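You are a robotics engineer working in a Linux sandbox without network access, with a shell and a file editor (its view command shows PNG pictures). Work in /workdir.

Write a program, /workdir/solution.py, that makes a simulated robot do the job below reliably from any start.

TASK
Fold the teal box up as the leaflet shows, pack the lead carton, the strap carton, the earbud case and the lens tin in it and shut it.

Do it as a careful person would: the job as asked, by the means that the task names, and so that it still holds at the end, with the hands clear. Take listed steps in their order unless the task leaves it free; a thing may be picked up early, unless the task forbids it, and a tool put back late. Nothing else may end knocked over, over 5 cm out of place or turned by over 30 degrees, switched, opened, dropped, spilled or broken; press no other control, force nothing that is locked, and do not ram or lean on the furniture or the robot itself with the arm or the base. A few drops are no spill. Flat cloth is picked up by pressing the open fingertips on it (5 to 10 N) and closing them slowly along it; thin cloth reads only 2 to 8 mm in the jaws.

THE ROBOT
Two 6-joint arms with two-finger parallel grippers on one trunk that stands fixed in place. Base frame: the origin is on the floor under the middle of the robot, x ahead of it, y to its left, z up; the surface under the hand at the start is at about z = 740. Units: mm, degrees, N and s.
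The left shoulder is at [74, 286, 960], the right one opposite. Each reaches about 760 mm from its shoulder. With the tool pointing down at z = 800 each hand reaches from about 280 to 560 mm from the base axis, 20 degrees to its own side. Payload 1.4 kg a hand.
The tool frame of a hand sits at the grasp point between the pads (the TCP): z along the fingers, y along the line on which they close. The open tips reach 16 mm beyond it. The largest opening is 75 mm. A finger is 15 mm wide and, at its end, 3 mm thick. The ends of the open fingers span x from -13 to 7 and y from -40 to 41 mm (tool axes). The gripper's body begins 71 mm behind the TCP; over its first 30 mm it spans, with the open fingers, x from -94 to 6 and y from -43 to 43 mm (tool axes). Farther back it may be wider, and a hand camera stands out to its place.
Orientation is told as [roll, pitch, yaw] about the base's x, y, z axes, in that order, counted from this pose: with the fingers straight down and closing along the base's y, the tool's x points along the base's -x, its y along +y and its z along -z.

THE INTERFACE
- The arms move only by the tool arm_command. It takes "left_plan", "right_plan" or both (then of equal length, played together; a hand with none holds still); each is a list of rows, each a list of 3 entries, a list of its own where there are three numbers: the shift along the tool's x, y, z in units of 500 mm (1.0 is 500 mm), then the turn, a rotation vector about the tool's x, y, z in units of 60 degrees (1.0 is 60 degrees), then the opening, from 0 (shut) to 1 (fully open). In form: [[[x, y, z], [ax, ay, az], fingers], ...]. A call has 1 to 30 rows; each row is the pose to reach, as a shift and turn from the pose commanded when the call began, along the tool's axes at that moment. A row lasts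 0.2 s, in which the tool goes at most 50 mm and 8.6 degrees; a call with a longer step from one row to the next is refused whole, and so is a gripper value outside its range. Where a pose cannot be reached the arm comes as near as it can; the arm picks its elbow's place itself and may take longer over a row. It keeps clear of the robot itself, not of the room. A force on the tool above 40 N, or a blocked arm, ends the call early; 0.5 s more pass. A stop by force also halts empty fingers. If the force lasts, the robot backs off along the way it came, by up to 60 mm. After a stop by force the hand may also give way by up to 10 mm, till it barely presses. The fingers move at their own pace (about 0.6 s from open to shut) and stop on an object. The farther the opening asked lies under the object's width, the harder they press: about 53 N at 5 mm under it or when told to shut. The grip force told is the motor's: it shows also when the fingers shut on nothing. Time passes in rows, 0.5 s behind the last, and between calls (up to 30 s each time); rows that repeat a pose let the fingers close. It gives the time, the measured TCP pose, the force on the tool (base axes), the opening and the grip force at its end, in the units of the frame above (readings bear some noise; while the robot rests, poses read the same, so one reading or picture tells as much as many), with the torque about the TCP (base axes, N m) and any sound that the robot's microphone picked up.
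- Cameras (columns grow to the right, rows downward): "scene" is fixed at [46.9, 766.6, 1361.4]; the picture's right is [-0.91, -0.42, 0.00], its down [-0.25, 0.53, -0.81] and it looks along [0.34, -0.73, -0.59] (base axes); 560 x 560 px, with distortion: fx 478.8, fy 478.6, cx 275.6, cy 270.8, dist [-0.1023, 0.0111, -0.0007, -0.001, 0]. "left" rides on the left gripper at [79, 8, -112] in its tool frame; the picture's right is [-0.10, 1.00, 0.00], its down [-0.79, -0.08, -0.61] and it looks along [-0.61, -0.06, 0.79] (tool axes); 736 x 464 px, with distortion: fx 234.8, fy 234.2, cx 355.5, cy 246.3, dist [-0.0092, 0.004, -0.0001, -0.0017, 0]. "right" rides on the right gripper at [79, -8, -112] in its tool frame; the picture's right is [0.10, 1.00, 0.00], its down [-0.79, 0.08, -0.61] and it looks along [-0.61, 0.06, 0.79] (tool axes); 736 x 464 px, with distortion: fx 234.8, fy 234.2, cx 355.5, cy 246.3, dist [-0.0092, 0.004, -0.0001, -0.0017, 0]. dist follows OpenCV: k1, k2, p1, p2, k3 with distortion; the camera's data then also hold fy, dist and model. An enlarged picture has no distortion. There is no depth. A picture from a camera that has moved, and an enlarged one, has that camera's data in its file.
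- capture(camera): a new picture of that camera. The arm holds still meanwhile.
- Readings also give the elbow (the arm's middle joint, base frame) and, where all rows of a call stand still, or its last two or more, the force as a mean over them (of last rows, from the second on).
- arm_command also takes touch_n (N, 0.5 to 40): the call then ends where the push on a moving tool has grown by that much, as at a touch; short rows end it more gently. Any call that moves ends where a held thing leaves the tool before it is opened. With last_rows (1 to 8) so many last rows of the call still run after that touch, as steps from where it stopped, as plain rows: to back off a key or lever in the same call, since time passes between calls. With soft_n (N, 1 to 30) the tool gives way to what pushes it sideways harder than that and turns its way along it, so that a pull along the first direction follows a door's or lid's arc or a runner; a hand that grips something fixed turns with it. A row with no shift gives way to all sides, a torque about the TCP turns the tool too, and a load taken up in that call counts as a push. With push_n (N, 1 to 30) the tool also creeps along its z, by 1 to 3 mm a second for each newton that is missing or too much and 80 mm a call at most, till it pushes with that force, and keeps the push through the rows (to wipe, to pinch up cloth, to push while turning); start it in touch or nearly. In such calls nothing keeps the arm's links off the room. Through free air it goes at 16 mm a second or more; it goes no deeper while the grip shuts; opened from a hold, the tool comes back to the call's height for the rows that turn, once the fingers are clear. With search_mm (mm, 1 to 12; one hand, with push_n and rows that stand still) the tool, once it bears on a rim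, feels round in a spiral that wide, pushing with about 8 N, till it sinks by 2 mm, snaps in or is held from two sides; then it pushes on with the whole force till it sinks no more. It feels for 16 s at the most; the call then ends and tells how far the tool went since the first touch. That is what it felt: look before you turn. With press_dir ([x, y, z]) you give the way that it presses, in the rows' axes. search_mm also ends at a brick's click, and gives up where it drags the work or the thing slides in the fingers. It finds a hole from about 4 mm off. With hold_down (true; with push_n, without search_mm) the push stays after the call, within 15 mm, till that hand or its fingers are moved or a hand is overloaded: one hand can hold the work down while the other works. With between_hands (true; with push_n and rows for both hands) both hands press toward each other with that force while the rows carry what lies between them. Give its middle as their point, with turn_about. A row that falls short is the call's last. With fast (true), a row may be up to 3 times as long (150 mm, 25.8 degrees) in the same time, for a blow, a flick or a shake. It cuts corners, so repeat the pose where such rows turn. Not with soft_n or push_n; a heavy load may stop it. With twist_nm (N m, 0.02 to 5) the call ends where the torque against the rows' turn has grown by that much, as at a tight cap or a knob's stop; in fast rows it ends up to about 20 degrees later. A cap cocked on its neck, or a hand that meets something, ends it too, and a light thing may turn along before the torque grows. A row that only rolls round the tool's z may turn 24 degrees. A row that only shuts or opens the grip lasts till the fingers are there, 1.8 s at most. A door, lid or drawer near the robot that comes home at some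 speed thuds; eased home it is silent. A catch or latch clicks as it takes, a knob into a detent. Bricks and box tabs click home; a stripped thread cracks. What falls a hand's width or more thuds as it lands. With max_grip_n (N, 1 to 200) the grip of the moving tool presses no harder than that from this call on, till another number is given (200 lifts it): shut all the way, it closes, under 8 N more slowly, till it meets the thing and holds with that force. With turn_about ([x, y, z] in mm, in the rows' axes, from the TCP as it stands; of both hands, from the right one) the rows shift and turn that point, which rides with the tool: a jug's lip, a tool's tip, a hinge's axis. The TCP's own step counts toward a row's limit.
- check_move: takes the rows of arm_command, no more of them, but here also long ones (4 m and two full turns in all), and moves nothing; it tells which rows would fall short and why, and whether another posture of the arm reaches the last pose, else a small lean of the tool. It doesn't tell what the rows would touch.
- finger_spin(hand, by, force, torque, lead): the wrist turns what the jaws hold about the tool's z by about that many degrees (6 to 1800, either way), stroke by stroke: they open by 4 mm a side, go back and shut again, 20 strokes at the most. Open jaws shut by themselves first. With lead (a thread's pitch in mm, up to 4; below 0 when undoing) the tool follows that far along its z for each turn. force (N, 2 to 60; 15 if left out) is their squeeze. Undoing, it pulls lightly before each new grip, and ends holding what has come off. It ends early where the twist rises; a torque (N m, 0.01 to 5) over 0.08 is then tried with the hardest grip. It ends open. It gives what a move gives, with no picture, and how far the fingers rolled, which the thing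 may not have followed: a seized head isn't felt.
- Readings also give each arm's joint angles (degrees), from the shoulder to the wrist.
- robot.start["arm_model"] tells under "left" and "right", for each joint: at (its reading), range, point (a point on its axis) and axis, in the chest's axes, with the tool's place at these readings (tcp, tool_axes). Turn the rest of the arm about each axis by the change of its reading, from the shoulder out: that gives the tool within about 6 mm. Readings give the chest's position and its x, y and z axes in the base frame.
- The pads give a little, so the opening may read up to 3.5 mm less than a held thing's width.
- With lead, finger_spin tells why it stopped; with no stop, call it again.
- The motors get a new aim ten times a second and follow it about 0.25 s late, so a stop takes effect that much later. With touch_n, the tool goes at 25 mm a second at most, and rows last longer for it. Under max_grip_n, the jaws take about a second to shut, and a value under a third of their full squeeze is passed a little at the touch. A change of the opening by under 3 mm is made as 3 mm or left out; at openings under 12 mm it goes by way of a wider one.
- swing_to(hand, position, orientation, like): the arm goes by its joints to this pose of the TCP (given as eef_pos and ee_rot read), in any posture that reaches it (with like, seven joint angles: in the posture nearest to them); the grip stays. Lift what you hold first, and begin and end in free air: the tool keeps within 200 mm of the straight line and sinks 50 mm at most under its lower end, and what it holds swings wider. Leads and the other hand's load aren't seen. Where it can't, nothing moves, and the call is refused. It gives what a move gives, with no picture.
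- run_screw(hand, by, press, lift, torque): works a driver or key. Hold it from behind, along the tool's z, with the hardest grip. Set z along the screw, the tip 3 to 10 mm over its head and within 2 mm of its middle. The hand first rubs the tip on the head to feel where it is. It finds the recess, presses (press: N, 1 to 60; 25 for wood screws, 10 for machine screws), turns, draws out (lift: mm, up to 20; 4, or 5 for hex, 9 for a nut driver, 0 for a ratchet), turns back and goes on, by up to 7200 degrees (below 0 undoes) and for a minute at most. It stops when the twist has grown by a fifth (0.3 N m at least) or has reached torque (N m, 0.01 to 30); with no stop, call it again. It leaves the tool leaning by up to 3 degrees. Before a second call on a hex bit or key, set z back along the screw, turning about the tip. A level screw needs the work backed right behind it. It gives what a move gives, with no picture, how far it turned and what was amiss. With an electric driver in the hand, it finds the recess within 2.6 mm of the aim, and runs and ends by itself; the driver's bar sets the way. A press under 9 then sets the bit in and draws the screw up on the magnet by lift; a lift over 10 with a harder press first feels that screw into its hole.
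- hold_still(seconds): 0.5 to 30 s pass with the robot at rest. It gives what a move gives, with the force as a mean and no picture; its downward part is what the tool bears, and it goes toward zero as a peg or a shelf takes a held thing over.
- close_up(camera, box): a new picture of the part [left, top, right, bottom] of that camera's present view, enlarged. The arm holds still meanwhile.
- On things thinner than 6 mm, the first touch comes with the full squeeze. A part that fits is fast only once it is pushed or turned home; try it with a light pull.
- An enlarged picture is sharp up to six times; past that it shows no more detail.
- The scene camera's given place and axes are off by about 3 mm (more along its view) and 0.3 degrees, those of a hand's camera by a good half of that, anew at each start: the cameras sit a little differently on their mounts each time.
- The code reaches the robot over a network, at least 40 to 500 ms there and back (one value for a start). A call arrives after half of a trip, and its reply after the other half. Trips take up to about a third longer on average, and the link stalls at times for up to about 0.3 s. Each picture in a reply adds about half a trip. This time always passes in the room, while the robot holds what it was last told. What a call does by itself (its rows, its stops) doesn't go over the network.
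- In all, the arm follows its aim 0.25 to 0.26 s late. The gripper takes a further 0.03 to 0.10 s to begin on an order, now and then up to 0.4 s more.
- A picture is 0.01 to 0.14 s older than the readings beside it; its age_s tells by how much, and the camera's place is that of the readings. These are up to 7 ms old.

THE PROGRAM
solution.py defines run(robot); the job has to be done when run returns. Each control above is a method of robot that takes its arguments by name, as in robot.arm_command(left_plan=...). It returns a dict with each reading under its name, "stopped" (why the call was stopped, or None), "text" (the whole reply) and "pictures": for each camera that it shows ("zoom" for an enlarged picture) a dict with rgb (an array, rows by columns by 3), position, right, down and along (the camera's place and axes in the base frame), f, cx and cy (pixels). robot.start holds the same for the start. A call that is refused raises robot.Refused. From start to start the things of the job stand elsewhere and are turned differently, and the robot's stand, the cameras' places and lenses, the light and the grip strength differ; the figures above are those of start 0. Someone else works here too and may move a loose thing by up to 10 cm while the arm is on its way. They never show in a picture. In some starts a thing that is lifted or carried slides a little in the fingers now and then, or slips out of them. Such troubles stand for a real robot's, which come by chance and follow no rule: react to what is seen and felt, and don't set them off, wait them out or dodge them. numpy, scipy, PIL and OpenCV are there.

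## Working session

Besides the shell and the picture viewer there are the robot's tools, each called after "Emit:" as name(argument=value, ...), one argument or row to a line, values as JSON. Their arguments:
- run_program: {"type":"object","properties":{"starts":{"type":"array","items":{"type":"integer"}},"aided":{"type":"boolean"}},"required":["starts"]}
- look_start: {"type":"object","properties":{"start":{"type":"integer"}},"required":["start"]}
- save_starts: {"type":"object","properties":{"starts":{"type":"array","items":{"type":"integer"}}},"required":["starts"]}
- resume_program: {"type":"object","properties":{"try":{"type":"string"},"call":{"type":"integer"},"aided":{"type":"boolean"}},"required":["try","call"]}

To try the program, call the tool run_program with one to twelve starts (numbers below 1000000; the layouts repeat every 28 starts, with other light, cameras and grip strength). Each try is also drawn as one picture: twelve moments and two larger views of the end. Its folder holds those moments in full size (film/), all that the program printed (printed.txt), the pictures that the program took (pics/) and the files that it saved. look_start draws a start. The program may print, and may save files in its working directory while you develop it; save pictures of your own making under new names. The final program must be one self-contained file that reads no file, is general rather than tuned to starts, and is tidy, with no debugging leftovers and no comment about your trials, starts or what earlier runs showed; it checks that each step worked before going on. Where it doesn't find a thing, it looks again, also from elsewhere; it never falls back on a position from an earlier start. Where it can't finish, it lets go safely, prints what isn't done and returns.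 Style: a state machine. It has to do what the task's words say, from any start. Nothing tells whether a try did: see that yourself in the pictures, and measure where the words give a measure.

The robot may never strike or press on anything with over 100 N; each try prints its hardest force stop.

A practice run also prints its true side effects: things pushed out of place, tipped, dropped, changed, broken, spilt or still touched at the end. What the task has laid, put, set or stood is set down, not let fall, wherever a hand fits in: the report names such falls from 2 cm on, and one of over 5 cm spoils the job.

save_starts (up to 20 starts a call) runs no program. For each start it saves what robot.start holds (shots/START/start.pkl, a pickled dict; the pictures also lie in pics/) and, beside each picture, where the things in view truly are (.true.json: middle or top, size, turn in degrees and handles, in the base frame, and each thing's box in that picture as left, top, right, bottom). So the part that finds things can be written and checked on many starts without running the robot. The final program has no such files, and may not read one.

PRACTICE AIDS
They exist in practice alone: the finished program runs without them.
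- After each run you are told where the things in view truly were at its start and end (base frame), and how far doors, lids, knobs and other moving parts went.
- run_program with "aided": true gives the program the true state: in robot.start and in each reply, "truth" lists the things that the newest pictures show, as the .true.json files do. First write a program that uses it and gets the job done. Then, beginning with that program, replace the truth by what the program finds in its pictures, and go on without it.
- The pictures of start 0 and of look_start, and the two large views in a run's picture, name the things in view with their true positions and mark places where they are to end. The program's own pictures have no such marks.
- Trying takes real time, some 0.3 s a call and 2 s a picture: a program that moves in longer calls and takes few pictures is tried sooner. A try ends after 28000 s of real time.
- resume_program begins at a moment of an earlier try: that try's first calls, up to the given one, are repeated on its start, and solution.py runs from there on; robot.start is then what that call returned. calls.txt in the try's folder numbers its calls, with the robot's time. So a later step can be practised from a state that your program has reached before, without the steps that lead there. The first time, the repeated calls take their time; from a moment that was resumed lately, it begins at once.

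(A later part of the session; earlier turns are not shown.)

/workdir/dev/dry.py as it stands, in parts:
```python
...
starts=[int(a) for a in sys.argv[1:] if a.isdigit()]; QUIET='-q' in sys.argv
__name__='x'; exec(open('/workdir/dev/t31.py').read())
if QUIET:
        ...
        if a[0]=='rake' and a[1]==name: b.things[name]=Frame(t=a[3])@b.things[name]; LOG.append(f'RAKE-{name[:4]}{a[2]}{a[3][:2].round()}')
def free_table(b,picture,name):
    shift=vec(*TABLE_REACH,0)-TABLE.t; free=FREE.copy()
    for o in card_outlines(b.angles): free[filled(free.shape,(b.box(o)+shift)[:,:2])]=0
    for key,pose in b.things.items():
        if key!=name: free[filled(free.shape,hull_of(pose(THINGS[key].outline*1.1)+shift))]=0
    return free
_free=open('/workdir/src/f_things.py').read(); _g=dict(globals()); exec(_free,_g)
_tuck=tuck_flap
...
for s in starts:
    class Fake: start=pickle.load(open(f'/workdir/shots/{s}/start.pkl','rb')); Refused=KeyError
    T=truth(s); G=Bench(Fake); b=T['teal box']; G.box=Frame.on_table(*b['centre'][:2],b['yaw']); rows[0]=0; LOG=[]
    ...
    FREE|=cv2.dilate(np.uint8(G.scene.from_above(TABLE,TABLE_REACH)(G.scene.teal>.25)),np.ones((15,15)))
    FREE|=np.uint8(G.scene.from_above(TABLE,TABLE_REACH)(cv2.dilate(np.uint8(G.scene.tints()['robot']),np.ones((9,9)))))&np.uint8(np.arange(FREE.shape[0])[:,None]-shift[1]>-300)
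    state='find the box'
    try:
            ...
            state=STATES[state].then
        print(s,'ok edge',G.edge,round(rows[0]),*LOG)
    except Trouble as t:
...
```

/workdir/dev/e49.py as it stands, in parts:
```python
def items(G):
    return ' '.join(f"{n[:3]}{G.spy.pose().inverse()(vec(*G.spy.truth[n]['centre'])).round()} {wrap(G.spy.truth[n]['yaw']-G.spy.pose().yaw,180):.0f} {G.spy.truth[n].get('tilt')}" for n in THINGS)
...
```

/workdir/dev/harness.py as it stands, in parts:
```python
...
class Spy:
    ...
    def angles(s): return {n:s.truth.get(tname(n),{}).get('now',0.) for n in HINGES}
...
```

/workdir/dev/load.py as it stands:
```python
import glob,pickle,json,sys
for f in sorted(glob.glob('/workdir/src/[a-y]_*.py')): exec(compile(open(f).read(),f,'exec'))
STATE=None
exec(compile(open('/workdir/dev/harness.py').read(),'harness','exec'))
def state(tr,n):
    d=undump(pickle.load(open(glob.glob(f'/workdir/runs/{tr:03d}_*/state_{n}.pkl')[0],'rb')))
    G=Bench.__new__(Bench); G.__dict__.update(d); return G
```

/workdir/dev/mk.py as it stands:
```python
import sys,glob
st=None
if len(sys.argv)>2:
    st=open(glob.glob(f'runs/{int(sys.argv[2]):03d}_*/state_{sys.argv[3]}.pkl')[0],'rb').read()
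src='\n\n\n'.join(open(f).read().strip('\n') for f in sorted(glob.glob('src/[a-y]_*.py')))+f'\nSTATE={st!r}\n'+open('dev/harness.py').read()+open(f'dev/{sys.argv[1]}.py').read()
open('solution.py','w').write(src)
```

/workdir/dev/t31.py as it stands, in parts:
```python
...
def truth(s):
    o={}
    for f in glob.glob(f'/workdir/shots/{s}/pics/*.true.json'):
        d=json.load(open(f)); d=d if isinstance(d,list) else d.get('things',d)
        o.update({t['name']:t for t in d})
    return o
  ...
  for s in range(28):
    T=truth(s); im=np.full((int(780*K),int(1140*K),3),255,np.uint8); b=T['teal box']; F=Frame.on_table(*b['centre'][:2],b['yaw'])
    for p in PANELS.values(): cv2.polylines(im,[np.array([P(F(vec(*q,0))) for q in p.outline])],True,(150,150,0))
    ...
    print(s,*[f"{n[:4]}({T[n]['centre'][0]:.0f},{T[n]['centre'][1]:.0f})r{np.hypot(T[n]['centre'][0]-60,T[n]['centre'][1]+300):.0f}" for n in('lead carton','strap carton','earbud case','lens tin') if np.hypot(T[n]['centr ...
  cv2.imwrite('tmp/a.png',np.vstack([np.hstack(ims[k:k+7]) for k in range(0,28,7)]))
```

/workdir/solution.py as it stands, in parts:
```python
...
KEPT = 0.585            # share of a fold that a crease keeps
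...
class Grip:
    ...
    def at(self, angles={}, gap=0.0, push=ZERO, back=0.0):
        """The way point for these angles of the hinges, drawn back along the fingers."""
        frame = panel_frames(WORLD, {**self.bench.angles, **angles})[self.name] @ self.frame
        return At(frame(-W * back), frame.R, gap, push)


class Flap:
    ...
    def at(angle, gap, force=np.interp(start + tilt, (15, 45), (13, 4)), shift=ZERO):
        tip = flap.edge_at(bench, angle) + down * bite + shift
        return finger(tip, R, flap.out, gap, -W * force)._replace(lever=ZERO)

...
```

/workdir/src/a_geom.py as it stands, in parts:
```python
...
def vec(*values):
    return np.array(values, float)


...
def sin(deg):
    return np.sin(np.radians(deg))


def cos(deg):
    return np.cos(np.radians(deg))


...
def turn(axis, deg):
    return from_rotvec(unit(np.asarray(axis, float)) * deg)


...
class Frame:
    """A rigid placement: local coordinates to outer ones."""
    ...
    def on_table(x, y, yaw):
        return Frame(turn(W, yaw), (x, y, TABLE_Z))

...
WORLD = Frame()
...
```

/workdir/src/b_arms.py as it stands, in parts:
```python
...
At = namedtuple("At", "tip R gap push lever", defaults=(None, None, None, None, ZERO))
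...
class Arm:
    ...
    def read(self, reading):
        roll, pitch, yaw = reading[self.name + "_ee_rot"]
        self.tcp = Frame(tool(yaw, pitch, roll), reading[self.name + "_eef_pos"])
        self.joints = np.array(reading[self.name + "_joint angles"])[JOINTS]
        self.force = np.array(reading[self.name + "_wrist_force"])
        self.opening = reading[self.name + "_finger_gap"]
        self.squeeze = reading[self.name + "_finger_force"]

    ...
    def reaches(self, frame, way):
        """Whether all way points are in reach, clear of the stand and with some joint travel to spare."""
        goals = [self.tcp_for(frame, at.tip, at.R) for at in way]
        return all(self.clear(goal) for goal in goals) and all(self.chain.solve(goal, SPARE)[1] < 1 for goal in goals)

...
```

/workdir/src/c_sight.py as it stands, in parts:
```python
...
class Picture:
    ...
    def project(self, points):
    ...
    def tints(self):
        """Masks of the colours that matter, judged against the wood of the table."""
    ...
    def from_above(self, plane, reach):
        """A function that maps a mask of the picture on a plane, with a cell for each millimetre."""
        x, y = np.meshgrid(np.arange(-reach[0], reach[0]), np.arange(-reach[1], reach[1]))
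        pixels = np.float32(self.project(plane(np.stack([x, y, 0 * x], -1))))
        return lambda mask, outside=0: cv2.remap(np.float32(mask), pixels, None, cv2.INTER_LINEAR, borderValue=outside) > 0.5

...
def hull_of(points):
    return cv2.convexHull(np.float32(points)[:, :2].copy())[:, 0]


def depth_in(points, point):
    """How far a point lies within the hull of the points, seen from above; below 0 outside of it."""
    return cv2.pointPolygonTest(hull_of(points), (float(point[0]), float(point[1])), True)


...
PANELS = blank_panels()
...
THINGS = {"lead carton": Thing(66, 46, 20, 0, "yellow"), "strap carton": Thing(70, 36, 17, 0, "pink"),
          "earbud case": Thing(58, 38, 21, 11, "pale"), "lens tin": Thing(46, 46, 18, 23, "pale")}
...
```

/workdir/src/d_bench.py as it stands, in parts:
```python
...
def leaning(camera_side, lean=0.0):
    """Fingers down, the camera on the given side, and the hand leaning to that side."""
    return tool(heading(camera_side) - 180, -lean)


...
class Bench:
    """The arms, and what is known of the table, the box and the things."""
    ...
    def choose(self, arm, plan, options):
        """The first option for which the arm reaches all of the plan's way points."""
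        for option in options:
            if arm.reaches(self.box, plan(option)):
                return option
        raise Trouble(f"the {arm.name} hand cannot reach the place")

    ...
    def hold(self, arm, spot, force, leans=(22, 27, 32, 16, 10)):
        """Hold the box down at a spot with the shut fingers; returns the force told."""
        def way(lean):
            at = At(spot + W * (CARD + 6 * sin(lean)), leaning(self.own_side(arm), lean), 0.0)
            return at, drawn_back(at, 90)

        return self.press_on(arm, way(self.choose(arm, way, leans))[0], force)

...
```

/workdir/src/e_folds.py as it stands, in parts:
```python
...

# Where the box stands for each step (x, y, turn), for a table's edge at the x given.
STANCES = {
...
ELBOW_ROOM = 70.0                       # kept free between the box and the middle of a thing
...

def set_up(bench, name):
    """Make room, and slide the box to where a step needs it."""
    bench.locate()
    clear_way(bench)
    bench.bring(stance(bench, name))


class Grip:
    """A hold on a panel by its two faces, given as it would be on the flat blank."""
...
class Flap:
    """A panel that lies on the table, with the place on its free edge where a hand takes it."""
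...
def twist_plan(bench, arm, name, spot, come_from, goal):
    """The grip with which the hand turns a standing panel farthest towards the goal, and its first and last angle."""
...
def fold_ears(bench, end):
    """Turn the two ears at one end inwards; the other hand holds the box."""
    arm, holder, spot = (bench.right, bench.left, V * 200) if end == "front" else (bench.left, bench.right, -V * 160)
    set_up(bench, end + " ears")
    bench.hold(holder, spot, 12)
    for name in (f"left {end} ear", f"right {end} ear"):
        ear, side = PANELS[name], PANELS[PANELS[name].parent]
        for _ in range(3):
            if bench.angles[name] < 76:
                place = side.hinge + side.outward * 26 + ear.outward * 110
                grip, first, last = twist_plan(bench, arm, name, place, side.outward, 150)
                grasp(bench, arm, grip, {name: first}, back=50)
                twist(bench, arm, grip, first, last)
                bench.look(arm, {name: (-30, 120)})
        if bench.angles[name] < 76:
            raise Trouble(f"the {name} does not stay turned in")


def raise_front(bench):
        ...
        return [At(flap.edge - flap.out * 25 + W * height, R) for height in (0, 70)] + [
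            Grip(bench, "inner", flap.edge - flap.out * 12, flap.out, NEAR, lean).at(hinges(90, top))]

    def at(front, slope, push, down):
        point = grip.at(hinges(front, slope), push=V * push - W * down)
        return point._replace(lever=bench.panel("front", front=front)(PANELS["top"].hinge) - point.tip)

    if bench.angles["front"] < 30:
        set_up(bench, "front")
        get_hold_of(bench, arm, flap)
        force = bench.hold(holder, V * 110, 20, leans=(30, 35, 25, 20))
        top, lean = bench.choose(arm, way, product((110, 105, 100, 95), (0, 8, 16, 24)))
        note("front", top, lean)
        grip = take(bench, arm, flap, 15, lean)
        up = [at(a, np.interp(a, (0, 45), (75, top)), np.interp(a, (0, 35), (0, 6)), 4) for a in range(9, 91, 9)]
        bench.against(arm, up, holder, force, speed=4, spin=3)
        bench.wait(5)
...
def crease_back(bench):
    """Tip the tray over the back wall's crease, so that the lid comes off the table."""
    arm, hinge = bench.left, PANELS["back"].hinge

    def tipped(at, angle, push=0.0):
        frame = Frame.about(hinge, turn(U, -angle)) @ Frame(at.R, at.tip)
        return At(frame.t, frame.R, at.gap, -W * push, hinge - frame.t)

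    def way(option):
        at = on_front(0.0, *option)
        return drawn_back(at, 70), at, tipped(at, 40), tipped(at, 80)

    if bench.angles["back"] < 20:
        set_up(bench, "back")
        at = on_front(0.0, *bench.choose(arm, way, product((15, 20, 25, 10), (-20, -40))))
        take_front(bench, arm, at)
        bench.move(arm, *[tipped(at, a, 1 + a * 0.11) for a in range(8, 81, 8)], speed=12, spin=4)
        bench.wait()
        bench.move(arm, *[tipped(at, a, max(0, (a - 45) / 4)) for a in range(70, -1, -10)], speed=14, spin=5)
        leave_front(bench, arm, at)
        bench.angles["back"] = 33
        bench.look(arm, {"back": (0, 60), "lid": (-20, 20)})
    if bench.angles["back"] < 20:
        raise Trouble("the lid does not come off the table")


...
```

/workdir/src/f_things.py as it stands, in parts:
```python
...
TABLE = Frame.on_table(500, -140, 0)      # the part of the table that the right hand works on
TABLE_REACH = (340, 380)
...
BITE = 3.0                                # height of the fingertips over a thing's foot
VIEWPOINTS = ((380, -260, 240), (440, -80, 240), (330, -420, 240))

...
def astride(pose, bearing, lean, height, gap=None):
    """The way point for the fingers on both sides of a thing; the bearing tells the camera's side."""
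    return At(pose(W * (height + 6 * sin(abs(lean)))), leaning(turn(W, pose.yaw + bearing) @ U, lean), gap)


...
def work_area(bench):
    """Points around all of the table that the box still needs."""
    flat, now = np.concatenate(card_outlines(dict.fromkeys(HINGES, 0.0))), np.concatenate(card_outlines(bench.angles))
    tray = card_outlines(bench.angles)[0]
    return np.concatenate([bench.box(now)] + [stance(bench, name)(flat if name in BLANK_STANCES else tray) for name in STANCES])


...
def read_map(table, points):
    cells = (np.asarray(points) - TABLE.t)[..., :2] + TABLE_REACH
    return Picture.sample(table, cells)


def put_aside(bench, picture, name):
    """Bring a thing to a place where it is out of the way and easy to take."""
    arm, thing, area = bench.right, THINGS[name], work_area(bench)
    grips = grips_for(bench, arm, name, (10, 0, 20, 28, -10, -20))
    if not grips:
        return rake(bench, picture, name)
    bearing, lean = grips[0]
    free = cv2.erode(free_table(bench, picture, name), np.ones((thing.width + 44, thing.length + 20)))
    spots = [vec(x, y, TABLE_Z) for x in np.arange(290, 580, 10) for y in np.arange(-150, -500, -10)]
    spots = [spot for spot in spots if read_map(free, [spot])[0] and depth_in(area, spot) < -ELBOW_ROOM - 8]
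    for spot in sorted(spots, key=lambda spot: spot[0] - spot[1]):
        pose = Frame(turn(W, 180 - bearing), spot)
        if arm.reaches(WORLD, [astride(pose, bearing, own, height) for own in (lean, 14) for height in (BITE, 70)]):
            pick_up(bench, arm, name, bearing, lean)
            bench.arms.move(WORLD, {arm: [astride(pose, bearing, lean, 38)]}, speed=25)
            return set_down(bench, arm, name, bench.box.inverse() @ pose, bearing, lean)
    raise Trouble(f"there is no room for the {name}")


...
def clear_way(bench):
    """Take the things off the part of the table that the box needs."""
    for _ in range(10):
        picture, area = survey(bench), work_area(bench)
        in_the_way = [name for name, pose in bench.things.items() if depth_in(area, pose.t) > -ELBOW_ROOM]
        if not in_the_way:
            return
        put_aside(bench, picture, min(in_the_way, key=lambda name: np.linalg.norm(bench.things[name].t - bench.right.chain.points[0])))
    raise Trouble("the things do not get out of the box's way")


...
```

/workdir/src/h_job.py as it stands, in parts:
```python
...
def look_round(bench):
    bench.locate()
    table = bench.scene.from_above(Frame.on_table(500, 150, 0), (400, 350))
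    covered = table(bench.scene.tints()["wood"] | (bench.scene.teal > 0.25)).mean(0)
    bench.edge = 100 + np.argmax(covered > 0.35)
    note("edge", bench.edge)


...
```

```bash
cd /workdir && (python3 dev/dry.py -q 0 1 2 3 4 5 6 7 8 9 10 11 12 13 > tmp/d1.txt 2>&1 & python3 dev/dry.py -q 14 15 16 17 18 19 20 21 22 23 24 25 27 > tmp/d2.txt 2>&1; wait; cat tmp/d1.txt tmp/d2.txt)
```

```text
0 ok edge 250 949 stra10 earb10 lead10 lead8 stra8 earb8 lens14
1 ok edge 244 926 stra10 lens10 lead8 stra8 earb8 lens14
2 edge 265 FAIL fold the near side wall there is no room for the lead carton ['<lambda>', 'fold_side', 'set_up', 'clear_way'] earb10 lens20 RAKE-lead50[-168.  -65.]
3 edge 247 FAIL fold the near side wall there is no room for the earbud case ['<lambda>', 'fold_side', 'set_up', 'clear_way'] lead10 stra10
4 edge 291 FAIL fold the near side wall there is no room for the lead carton ['<lambda>', 'fold_side', 'set_up', 'clear_way'] earb10
5 edge 246 FAIL fold the near side wall there is no room for the earbud case ['<lambda>', 'fold_side', 'set_up', 'clear_way'] lead10 stra10
6 edge 353 FAIL fold the near side wall the left hand cannot reach the place ['<lambda>', 'fold_side'] stra10 earb10
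7 edge 248 FAIL fold the near side wall there is no room for the earbud case ['<lambda>', 'fold_side', 'set_up', 'clear_way'] stra10 lens10
8 edge 300 FAIL fold the near side wall there is no room for the strap carton ['<lambda>', 'fold_side', 'set_up', 'clear_way'] earb10 lens10
9 ok edge 297 930 stra10 lead14 stra8 RAKE-earb50[-180.    2.] earb8 lens14
10 edge 302 FAIL fold the near side wall there is no room for the strap carton ['<lambda>', 'fold_side', 'set_up', 'clear_way']
11 edge 294 FAIL fold the near side wall there is no room for the lens tin ['<lambda>', 'fold_side', 'set_up', 'clear_way'] stra10 earb20
12 edge 256 FAIL fold the near side wall there is no room for the lead carton ['<lambda>', 'fold_side', 'set_up', 'clear_way'] lens10 stra10
13 ok edge 247 984 earb10 lead10 stra10 lens28 lead8 stra8 earb8 lens14
14 edge 351 FAIL fold the near side wall the left hand cannot reach the place ['<lambda>', 'fold_side'] lead10 lens0
15 edge 307 FAIL fold the near side wall there is no room for the lens tin ['<lambda>', 'fold_side', 'set_up', 'clear_way'] lead10 stra10
16 ok edge 243 1009 lens10 lead10 earb10 RAKE-stra42[-123. -170.] stra10 lead8 stra8 earb8 lens14
17 ok edge 296 975 lead10 stra10 earb28 lead8 stra14 earb14 RAKE-lens50[-161.  -36.] lens14
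18 ok edge 154 935 lead8 stra8 earb14 lens14
19 edge 281 FAIL fold the near side wall there is no room for the earbud case ['<lambda>', 'fold_side', 'set_up', 'clear_way'] lead10 lens20 RAKE-earb50[-135.  -65.]
20 ok edge 204 994 lens10 stra10 lead10 earb-20 lead8 stra8 earb8 lens14
21 ok edge 196 950 stra10 lens10 earb10 lead8 stra8 earb14 lens14
22 edge 247 FAIL fold the near side wall there is no room for the earbud case ['<lambda>', 'fold_side', 'set_up', 'clear_way'] lead10 lens10 stra28
23 ok edge 278 925 lens10 lead14 stra8 RAKE-earb42[-188.  -93.] earb8 lens14
24 edge 156 FAIL fold the near side wall there is no room for the earbud case ['<lambda>', 'fold_side', 'set_up', 'clear_way'] lens10 lead10 stra10 RAKE-earb60[ -47. -110.]
25 edge 346 FAIL fold the near side wall the left hand cannot reach the place ['<lambda>', 'fold_side'] earb10
27 ok edge 248 929 stra10 lens0 lead8 stra8 earb8 lens14
```

```bash
cd /workdir && cat > dev/t39.py <<'EOF'
__name__='x'; exec(open('/workdir/dev/t31.py').read())
ims=[]
for s in [int(a) for a in sys.argv[1:]]:
    class Fake: start=pickle.load(open(f'/workdir/shots/{s}/start.pkl','rb')); Refused=KeyError
    T=truth(s); G=Bench(Fake); b=T['teal box']; G.box=Frame.on_table(*b['centre'][:2],b['yaw']); G.locate=lambda:None; look_round(G)
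    P=G.scene; x,y=np.meshgrid(np.arange(130,850,3),np.arange(-720,200,3)); px=np.float32(P.project(np.stack([x,y,0*x+740],-1)))
    im=cv2.remap(P.rgb[...,::-1].copy(),px,None,1); im=np.clip(im*1.3,0,255).astype(np.uint8)
    area=work_area(G); Q=lambda p:((p[0]-130)/3,(p[1]+720)/3)
    cv2.polylines(im,[np.int32([Q(p) for p in hull_of(area)])],True,(0,0,255),1)
    cv2.circle(im,tuple(np.int32(Q((60,-300)))),530//3,(255,255,255),1)
    im=np.ascontiguousarray(im.transpose(1,0,2)[::-1,::-1]); cv2.putText(im,str(s),(4,16),0,.55,(0,255,255),1); ims.append(im)
cv2.imwrite('tmp/a.png',np.vstack([np.hstack(ims[k:k+5]) for k in range(0,len(ims),5)]))
EOF
python3 dev/t39.py 2 3 4 5 7 8 10 11 12 15 19 22 24 6 14 >/dev/null
```

```text
(no output)
```

View /workdir/tmp/a.png

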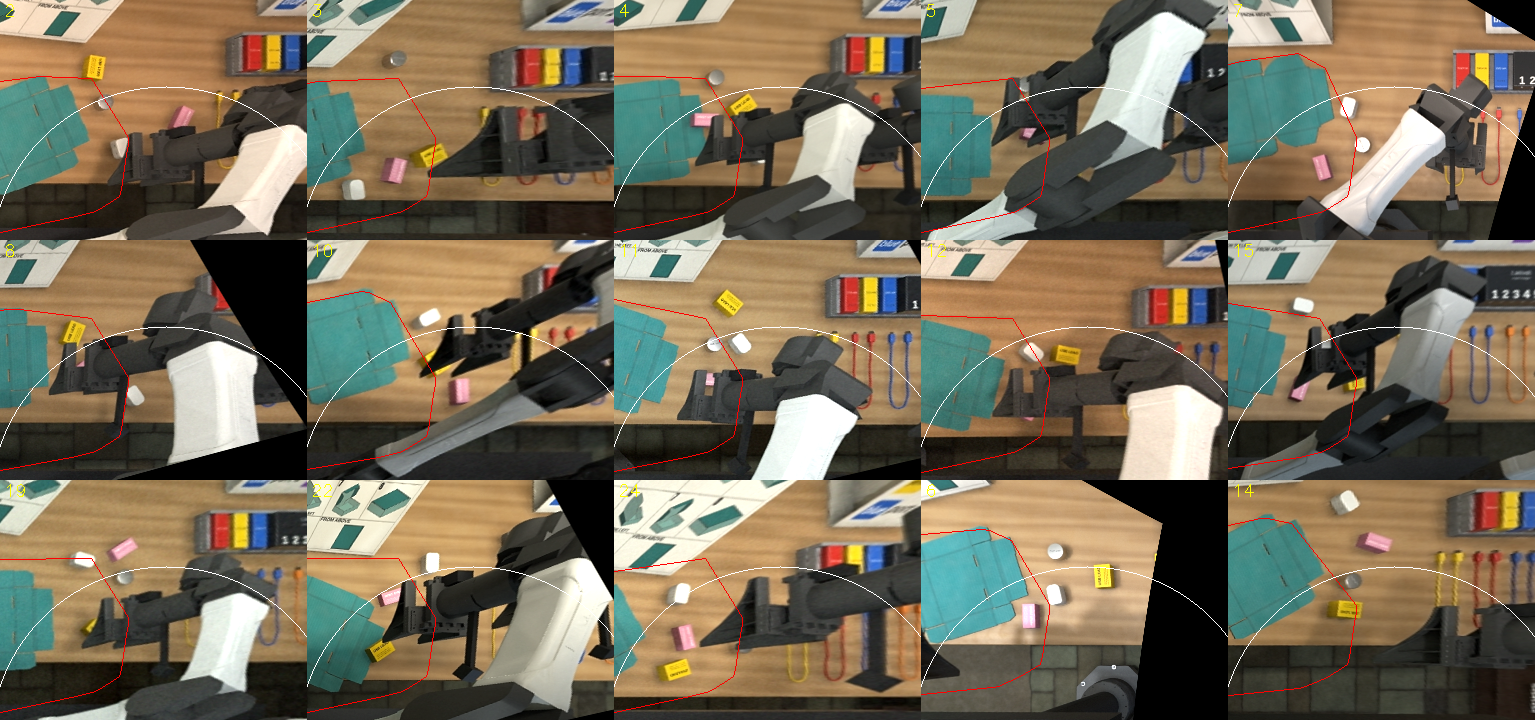

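```bash
cd /workdir && cat > dev/t40.py <<'EOF'
__name__='x'; exec(open('/workdir/dev/t31.py').read())
class Fake: start=pickle.load(open(f'/workdir/shots/14/start.pkl','rb')); Refused=KeyError
G=Bench(Fake); arm=G.left
def side(name,x,y,yaw):
    G.box=Frame.on_table(x,y,yaw); wall=PANELS[name]
    flap = Flap({name: 1.0}, wall.hinge + wall.outward * wall.length + V * 25, V)
    def way(option):
        hand_top, tilt, lean = option
        R = turn(flap.axis, -tilt) @ leaning(V, lean)
        return [At(flap.edge - flap.out * 25 + W * height, R) for height in (0, 70)] + [Grip(G, name, flap.edge - flap.out * 10, flap.out, V, lean).at({name: hand_top})]
    def pw(o):
        top,lean=o
        return [At(flap.edge-flap.out*30+W*h,turn(flap.axis,r)@leaning(V,lean)) for h,r in((60,-3),(0,-6))]+[At(flap.edge-flap.out*34+W*20,turn(flap.axis,top)@leaning(V,lean))]
    try: a='%d/%d/%-2d'%G.choose(arm,way,product((135,125,115),(15,),(0,8,16,24)))
    except Trouble: a='   -     '
    try: b='%d/%-2d'%G.choose(arm,pw,product((36,28,20),(0,12,24)))
    except Trouble: b='  -  '
    return a+' '+b
name=sys.argv[1]
for edge in eval(sys.argv[2]):
  for yaw in eval(sys.argv[3]):
    x=edge+28+148*cos(yaw)+25*sin(yaw) if name=='left side' else edge+55+60*sin(yaw)
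    x=max(x,float(sys.argv[4]))
    print(edge,f'{yaw:4d} x={x:.0f}',' | '.join(side(name,x,y,yaw) for y in (100,160,220,280,340)))
EOF
python3 dev/t40.py "left side" "(195,250,300,350)" "(-45,-30,-15,0,15,30)" 380 & python3 dev/t40.py "right side" "(250,350)" "(-30,-15,0,15,30)" 360 > tmp/d2.txt; wait; cat tmp/d2.txt
```

```text
195  -45 x=380 125/15/0  36/0  |    -        -   |    -        -   |    -        -   |    -        -  
195  -30 x=380 125/15/0  36/0  | 125/15/0  36/0  |    -      36/0  |    -        -   |    -        -  
195  -15 x=380 125/15/16 36/0  | 125/15/16 36/0  | 125/15/16 36/0  |    -      36/0  |    -        -  
195    0 x=380    -      36/0  |    -      36/0  |    -      36/0  |    -      36/0  |    -      36/0 
195   15 x=380 125/15/0  36/0  | 135/15/0  36/0  | 135/15/0  36/0  | 135/15/0  36/0  | 125/15/0  36/0 
195   30 x=380 135/15/0  36/0  | 135/15/0  36/0  | 135/15/0  36/0  | 135/15/0  36/0  | 135/15/0  36/0 
250  -45 x=380 125/15/0  36/0  |    -        -   |    -        -   |    -        -   |    -        -  
250  -30 x=394 115/15/0  36/0  | 125/15/0  36/0  |    -      36/0  |    -        -   |    -        -  
250  -15 x=414 115/15/0  36/0  | 125/15/0  36/0  | 125/15/0  36/0  | 125/15/0  36/0  |    -        -  
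250    0 x=426 125/15/16 36/0  | 125/15/8  36/0  | 125/15/0  36/0  | 125/15/0  36/0  | 125/15/0  36/0 
250   15 x=427 135/15/16 36/0  | 135/15/24 36/0  | 135/15/24 36/0  | 125/15/0  36/0  | 125/15/0  36/0 
250   30 x=419 135/15/8  36/0  | 135/15/8  36/0  | 135/15/8  36/0  | 135/15/8  36/0  | 135/15/24 36/0 
300  -45 x=415 115/15/0  36/0  |    -        -   |    -        -   |    -        -   |    -        -  
300  -30 x=444 115/15/0  28/0  | 115/15/0  36/0  |    -        -   |    -        -   |    -        -  
300  -15 x=464 115/15/0  28/0  | 115/15/0  36/0  | 115/15/0  36/0  | 115/15/0  36/0  |    -        -  
300    0 x=476 115/15/8  36/12 | 115/15/0  36/12 | 115/15/0  36/0  | 115/15/0  36/0  | 115/15/0  36/0 
300   15 x=477 125/15/16 36/12 | 125/15/16 36/0  | 125/15/16 36/0  | 115/15/0  36/0  | 115/15/0  36/0 
300   30 x=469 135/15/16 36/0  | 135/15/16 36/0  | 135/15/24 36/0  | 125/15/8  36/0  | 125/15/16 36/0 
350  -45 x=465    -        -   |    -        -   |    -        -   |    -        -   |    -        -  
350  -30 x=494    -      28/0  | 115/15/0  28/0  |    -        -   |    -        -   |    -        -  
350  -15 x=514    -      20/0  |    -      28/0  |    -      28/0  | 115/15/0  28/0  |    -        -  
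350    0 x=526    -      28/24 | 115/15/24 28/12 |    -      28/0  |    -      28/0  |    -      28/0 
350   15 x=527 115/15/24 36/24 | 115/15/16 36/24 | 115/15/8  36/24 | 115/15/8  28/0  |    -      28/0 
350   30 x=519 125/15/24 36/12 | 125/15/24 36/12 | 125/15/16 36/12 | 125/15/24 36/12 | 115/15/8  36/12
250  -30 x=360    -        -   |    -      36/0  |    -      36/0  | 135/15/0  36/0  |    -        -  
250  -15 x=360    -      36/12 |    -      36/0  |    -      36/0  | 135/15/0  36/0  | 135/15/0  36/0 
250    0 x=360    -      36/0  |    -      36/0  | 135/15/24 36/0  | 135/15/0  36/0  | 135/15/0  36/0 
250   15 x=360 135/15/16 36/0  | 135/15/8  36/0  | 135/15/0  36/0  | 135/15/0  36/0  |    -      36/0 
250   30 x=360 135/15/0  36/0  | 135/15/0  36/0  | 135/15/0  36/0  | 135/15/0  36/0  | 135/15/0  36/0 
350  -30 x=375    -        -   |    -      36/0  |    -      36/0  | 135/15/0  36/0  |    -        -  
350  -15 x=389    -        -   |    -        -   |    -      36/0  |    -      36/0  |    -      36/0 
350    0 x=405    -        -   |    -      36/24 |    -      36/0  |    -      36/0  |    -      36/0 
350   15 x=421    -      36/24 |    -      36/12 |    -      36/12 |    -      36/12 |    -        -  
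350   30 x=435    -      36/12 |    -      36/12 |    -      36/12 |    -      36/12 |    -      36/24
```

```bash
cd /workdir && sed -i 's/product((135,125,115),(15,),(0,8,16,24))/product((135,125,115),(15,8,0),(0,8,16,24))/' dev/t40.py && (python3 dev/t40.py "right side" "(300,350)" "(-40,-30,-20,20,30,40,50)" 360 > tmp/d2.txt & python3 dev/t40.py "left side" "(300,350)" "(25,30,35,40,45,50)" 380; wait; cat tmp/d2.txt)
```

```text
300   25 x=473 135/15/24 36/0  | 135/15/24 36/0  | 125/15/8  36/0  | 125/15/8  36/0  | 125/15/24 36/0 
300   30 x=469 135/15/16 36/0  | 135/15/16 36/0  | 135/15/24 36/0  | 125/15/8  36/0  | 125/15/16 36/0 
300   35 x=464 135/15/16 36/0  | 135/15/16 36/0  | 135/15/16 36/0  | 135/15/24 36/0  | 125/15/8  36/0 
300   40 x=457 135/15/8  36/0  | 135/15/8  36/0  | 135/15/8  36/0  | 135/15/16 36/0  | 135/15/24 36/0 
300   45 x=450 135/15/8  36/0  | 135/15/0  36/0  | 135/15/8  36/0  | 135/15/8  36/0  | 135/15/16 36/0 
300   50 x=442 135/15/0  36/0  | 135/15/0  36/0  | 135/15/0  36/0  | 135/15/0  36/0  | 135/15/8  36/0 
350   25 x=523 125/15/24 36/24 | 125/15/24 36/12 | 125/15/24 36/12 | 115/15/8  36/12 | 115/15/8  36/24
350   30 x=519 125/15/24 36/12 | 125/15/24 36/12 | 125/15/16 36/12 | 125/15/24 36/12 | 115/15/8  36/12
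350   35 x=514 135/15/24 36/12 | 135/15/24 36/12 | 125/15/16 36/12 | 125/15/16 36/12 | 125/15/24 36/12
350   40 x=507 135/15/24 36/12 | 135/15/24 36/12 | 135/15/24 36/0  | 135/15/24 36/0  | 125/15/16 36/12
350   45 x=500 135/15/16 36/12 | 135/15/16 36/0  | 135/15/16 36/0  | 135/15/24 36/0  | 125/15/16 36/0 
350   50 x=492 135/15/16 36/12 | 135/15/8  36/0  | 135/15/8  36/0  | 135/15/16 36/0  | 135/15/24 36/0 
300  -40 x=360 135/0/0    -   | 135/8/0  36/0  | 135/15/0  36/0  |    -        -   |    -        -  
300  -30 x=360 135/0/0    -   | 135/8/0  36/0  | 135/8/0  36/0  | 135/15/0  36/0  |    -        -  
300  -20 x=360 135/0/0  36/12 | 135/0/0  36/0  | 135/8/0  36/0  | 135/15/0  36/0  | 115/15/0  36/0 
300   20 x=376 135/15/16 36/0  | 135/15/16 36/0  | 135/15/8  36/0  | 135/15/16 36/0  | 135/8/0  36/0 
300   30 x=385 135/15/8  36/0  | 135/15/8  36/0  | 135/15/8  36/0  | 135/15/8  36/0  | 135/8/0  36/0 
300   40 x=394 135/15/8  36/0  | 135/15/8  36/0  | 135/15/8  36/0  | 135/15/8  36/0  | 135/15/16 36/0 
300   50 x=401 135/15/0  36/0  | 135/15/0  36/0  | 135/15/0  36/0  | 135/15/0  36/0  | 135/15/16 36/0 
350  -40 x=366 135/0/0    -   | 135/8/0  36/0  | 135/15/0  36/0  |    -        -   |    -        -  
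350  -30 x=375    -        -   | 135/0/0  36/0  | 135/8/0  36/0  | 135/15/0  36/0  |    -        -  
350  -20 x=384    -        -   | 135/0/0  36/0  | 135/0/0  36/0  | 135/8/0  36/0  | 135/8/0  36/0 
350   20 x=426 135/8/24 36/24 | 135/8/24 36/12 | 135/8/24 36/12 | 135/0/0  36/12 | 135/0/8    -  
350   30 x=435 135/8/24 36/12 | 135/8/16 36/12 | 135/8/16 36/12 | 135/8/24 36/12 | 135/0/8  36/24
350   40 x=444 135/15/24 36/12 | 135/15/24 36/12 | 135/15/24 36/12 | 135/8/16 36/12 | 135/0/8  36/12
350   50 x=451 135/15/16 36/12 | 135/15/16 36/12 | 135/15/16 36/0  | 135/15/24 36/12 | 135/8/24 36/12
```

```bash
cd /workdir && python3 - <<'EOF'
p='/workdir/src/e_folds.py'; s=open(p).read()
a=s.index('# Where the box stands'); b=s.index('def set_up')
s=s[:a]+'''# Where the box stands for each step (x, y, turn), for a table's edge at each x of EDGES.
EDGES = (210, 300, 350)
STANCES = {
    "left side": ((380, 160, 30), (469, 160, 30), (507, 160, 40)),
    "right side": ((380, 160, 30), (385, 160, 30), (444, 160, 40)),
    "ends": ((370, 60, -15), (375, 60, -15), (420, 60, -15)),
    "lid": ((420, -40, 0),) * 3,
    "left wing": ((495, -45, 25),) * 3,
    "right wing": ((440, -30, 32),) * 3,
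}
BLANK_STANCES = list(STANCES)[:3]       # in these the front wall still lies on the table


def stance(bench, name):
    return Frame.on_table(*(np.interp(bench.edge, EDGES, values) for values in zip(*STANCES[name])))


'''+s[b:]
s=s.replace('set_up(bench, end + " ears")','set_up(bench, "ends")').replace('set_up(bench, "front")','set_up(bench, "ends")').replace('set_up(bench, "back")','set_up(bench, "ends")')
s=s.replace('(bench.left, bench.right, -V * 160)','(bench.left, bench.right, vec(15, -160, 0))')
open(p,'w').write(s)
p='/workdir/src/f_things.py'; s=open(p).read()
s=s.replace('''def free_table(''','''def clearance(area, name, pose):
    return -max(depth_in(area, point) for point in pose(THINGS[name].outline[::2]))


def free_table(''')
s=s.replace('''    spots = [spot for spot in spots if read_map(free, [spot])[0] and depth_in(area, spot) < -ELBOW_ROOM - 8]
    for spot in sorted(spots, key=lambda spot: spot[0] - spot[1]):
        pose = Frame(turn(W, 180 - bearing), spot)
        if arm.reaches(WORLD, [astride(pose, bearing, own, height) for own in (lean, 14) for height in (BITE, 70)]):
''','''    for spot in sorted((spot for spot in spots if read_map(free, [spot])[0]), key=lambda spot: spot[0] + abs(spot[1] + 235)):
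        pose = Frame(turn(W, 180 - bearing), spot)
        if clearance(area, name, pose) > ELBOW_ROOM + 12 and arm.reaches(
                WORLD, [astride(pose, bearing, own, height) for own in (lean, 14) for height in (BITE, 70)]):
''').replace('for x in np.arange(290, 580, 10) for y in np.arange(-150, -500, -10)','for x in np.arange(260, 580, 8) for y in np.arange(-150, -500, -8)')
s=s.replace('if depth_in(area, pose.t) > -ELBOW_ROOM]','if clearance(area, name, pose) < ELBOW_ROOM]')
s=s.replace('VIEWPOINTS =','ELBOW_ROOM = 22.0                         # kept free between the box and a thing\nVIEWPOINTS =')
open(p,'w').write(s)
p='/workdir/src/c_sight.py'; s=open(p).read()
open(p,'w').write(s)
p='/workdir/dev/dry.py'; s=open(p).read()
s=s.replace("""    FREE|=np.uint8(G.scene.from_above(TABLE,TABLE_REACH)(cv2.dilate(np.uint8(G.scene.tints()['robot']),np.ones((9,9)))))&np.uint8(np.arange(FREE.shape[0])[:,None]-shift[1]>-300)
""","""    ys=[t['centre'][1] for n,t in T.items() if 'plug' in n or n=='yellow lead']; lim=max(ys+[-520])+(20 if any(n=='yellow lead' for n in T) else 70)
    FREE[int(lim+shift[1]):,:int(600+shift[0])]=1; FREE[:int(lim+shift[1])]=0
""").replace("print(s,'ok edge',G.edge,","print(s,'ok edge',G.edge,round(lim),")
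open(p,'w').write(s)
EOF
cat > dev/dryall.sh <<'EOF'
(python3 dev/dry.py -q 0 1 2 3 4 5 6 7 8 9 10 11 12 13 > tmp/d1.txt 2>&1 & python3 dev/dry.py -q 14 15 16 17 18 19 20 21 22 23 24 25 26 27 > tmp/d2.txt 2>&1; wait; cat tmp/d1.txt tmp/d2.txt | sed 's/lead8 stra8 earb8 lens14/./')
EOF
sh dev/dryall.sh; python3 dev/dry.py 14 | grep -v "pick\|press"
```

```text
0 ok edge 250 -450 871 lead10 .
1 ok edge 244 -465 898 stra10 lens10 .
2 ok edge 265 -441 946 earb10 lens20 RAKE-lead50[-168.  -65.] lead10 .
3 ok edge 247 -450 954 lead10 stra10 earb10 lead8 stra8 earb8 RAKE-lens42[-160. -217.] lens14
4 ok edge 291 -450 961 lead10 stra20 RAKE-lens50[-140.  -54.] lens10 .
5 ok edge 246 -365 929 stra10 earb20 lens28 .
6 edge 353 FAIL turn the front ears in the right front ear does not stay turned in ['<lambda>'] stra10
7 ok edge 248 -441 955 stra10 earb10 .
8 ok edge 300 -450 962 earb10 stra10 RAKE-lead60[-127.  -47.] lead10 .
9 ok edge 297 -450 908 stra10 lead14 stra8 RAKE-earb50[-180.    2.] earb8 lens14
10 ok edge 302 -415 926 lead10 RAKE-earb60[-134.  -17.] earb10 .
11 ok edge 294 -391 936 stra10 lens20 RAKE-lead50[-136. -198.] lead8 stra8 earb14 lens14
12 ok edge 256 -450 905 stra10 earb10 .
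13 ok edge 247 -365 956 earb10 lead10 stra10 lens28 .
14 edge 351 FAIL turn the front ears in the right front ear does not stay turned in ['<lambda>'] lead10 lens0
15 edge 307 FAIL fold the near side wall there is no room for the lens tin ['<lambda>', 'fold_side', 'set_up', 'clear_way'] lead10 stra10
16 ok edge 243 -450 926 earb10 RAKE-stra42[-123. -170.] stra10 .
17 ok edge 296 -450 904 stra10 earb28 lead8 stra8 earb8 RAKE-lens50[-161.  -36.] lens14
18 ok edge 154 -441 864 lead8 stra8 earb14 lens14
19 ok edge 281 -365 942 lead10 RAKE-earb50[-135.  -65.] earb10 lead8 RAKE-stra60[ -66. -135.] stra20 earb8 lens14
20 ok edge 204 -365 912 stra10 lead10 earb-20 .
21 ok edge 196 -441 878 stra10 lens10 .
22 ok edge 247 -341 960 lead10 lens10 stra28 lead8 stra8 earb28 earb8 lens14
23 ok edge 278 -500 876 lead14 stra8 RAKE-earb42[-188.  -93.] earb8 lens14
24 ok edge 156 -291 959 lens10 lead10 stra10 RAKE-earb60[-94. -47.] earb10 .
25 ok edge 346 -450 937 lead14 RAKE-stra34[-220.  -45.] stra8 earb8 RAKE-lens50[-179.   16.] lens14
26 ok edge 191 -491 865 stra10 .
27 ok edge 248 -441 902 stra10 lens0 .
     edge 351
== find the box 5
     squeeze 36 6 -8.0 0.1 [-0. -0. 23.]
     side 135 15 24
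     taken 15.6 2.0 0.1 [-0. -0.  4.]
== fold the near side wall 138
     squeeze 36 6 -8.0 0.1 [-0. -0. 23.]
     side 135 15 24
     taken 15.6 2.0 0.1 [-0. -0.  4.]
== fold the far side wall 223
     left front ear -20 88.2
     left front ear 51.6 150.0
     right front ear -5 111.2
     right front ear 65.1 111.4
     right front ear 65.2 111.4
14 edge 351 FAIL turn the front ears in the right front ear does not stay turned in ['<lambda>'] lead10 lens0
```

```bash
cd /workdir && cat > dev/t41.py <<'EOF'
__name__='x'; exec(open('/workdir/dev/t31.py').read())
class Fake: start=pickle.load(open(f'/workdir/shots/14/start.pkl','rb')); Refused=KeyError
G=Bench(Fake); G.angles.update({'left side':88,'right side':88})
def ears(x,y,yaw):
    G.box=Frame.on_table(x,y,yaw); out=[]
    for end,arm in(('front',G.right),('back',G.left)):
        for name in (f"left {end} ear", f"right {end} ear"):
            ear, side = PANELS[name], PANELS[PANELS[name].parent]; G.angles[name]=-20; n=0
            try:
                while G.angles[name]<76 and n<3:
                    g,f,l=twist_plan(G,arm,name,side.hinge + side.outward * 26 + ear.outward * 110,side.outward,150); G.angles[name]=max(f,l*KEPT); n+=1
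                out.append(f'{n}:{l:.0f}')
            except Trouble: out.append('-')
    return ' '.join(f'{o:5s}' for o in out)
for x,yaw in eval(sys.argv[1]): print(x,f'{yaw:4d}',' | '.join(ears(x,y,yaw) for y in (-20,20,60)))
EOF
python3 dev/t41.py "[(420,-15),(405,-8),(395,0),(430,-25)]" > tmp/d2.txt & python3 dev/t41.py "[(395,-15),(375,-15),(400,10),(385,-25)]"; wait; cat tmp/d2.txt
```

```text
395  -15 2:150 1:150 1:150 -     | 2:150 1:150 1:150 2:134 | 2:150 1:135 1:150 1:150
375  -15 2:150 1:150 1:150 3:127 | 2:150 1:150 1:150 1:150 | 2:150 1:150 1:150 1:150
400   10 1:150 2:134 2:150 1:150 | 1:150 3:10  2:150 1:150 | 1:150 -     1:150 1:150
385  -25 2:150 1:150 1:150 -     | 2:150 1:150 1:150 -     | 2:150 1:142 1:150 3:150
420  -15 2:150 1:150 1:150 -     | 2:150 1:135 1:150 -     | 2:150 2:98  1:150 -    
405   -8 2:150 1:150 1:150 3:10  | 2:150 1:134 1:150 2:134 | 2:150 2:98  1:150 1:150
395    0 1:150 1:150 1:150 1:134 | 1:150 1:134 1:150 1:150 | 2:150 3:-2  1:150 1:150
430  -25 2:150 1:150 1:150 -     | 2:150 1:150 1:150 -     | 2:150 3:111 1:150 -    
```

```bash
cd /workdir && python3 - <<'EOF'
p='/workdir/src/e_folds.py'; s=open(p).read()
s=s.replace('''    "ends": ((370, 60, -15), (375, 60, -15), (420, 60, -15)),
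''','''    "front ears": ((370, 60, -15), (372, 60, -15), (395, 10, -8)),
    "ends": ((370, 60, -15), (372, 60, -15), (402, 60, -8)),
''').replace('list(STANCES)[:3]','list(STANCES)[:4]').replace('''    set_up(bench, "ends")
    bench.hold(holder, spot, 12)''','''    set_up(bench, "front ears" if end == "front" else "ends")
    bench.hold(holder, spot, 12)''')
open(p,'w').write(s)
EOF
python3 dev/dry.py 14 6 | grep -v "pick\|press" | tail -32; python3 dev/mk.py full
```

```text
== find the box 4
     squeeze 36 6 -8.0 0.1 [-0. -0. 23.]
     side 135 15 24
     taken 15.6 2.0 0.1 [-0. -0.  4.]
== fold the near side wall 131
     squeeze 36 6 -8.0 0.1 [-0. -0. 23.]
     side 135 15 24
     taken 15.6 2.0 0.1 [-0. -0.  4.]
== fold the far side wall 216
     left front ear -20 80.5
     left front ear 47.1 150.0
     right front ear -20 150.0
== turn the front ears in 341
     left back ear -5 150.0
     right back ear -20 150.0
== turn the back ears in 444
     squeeze 36 12 -8.0 0.0 [-0. -0. 23.]
     front 110 24
     taken 15.8 2.0 0.0 [-0. -0.  4.]
== fold the front wall 513
     pinched 2.0
== lock the front wall 539
== crease the back wall 573
== raise the back wall 617
     left wing 30.0 152.0
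== fold the near wing 652
     right wing 0.0 152.0
== fold the far wing 685
== fold the flap 724
== pack the things 886
== shut the lid 950
6 ok edge 353 -450 950 stra10 earb10 lead14 stra8 earb8 lens28 lens14
```

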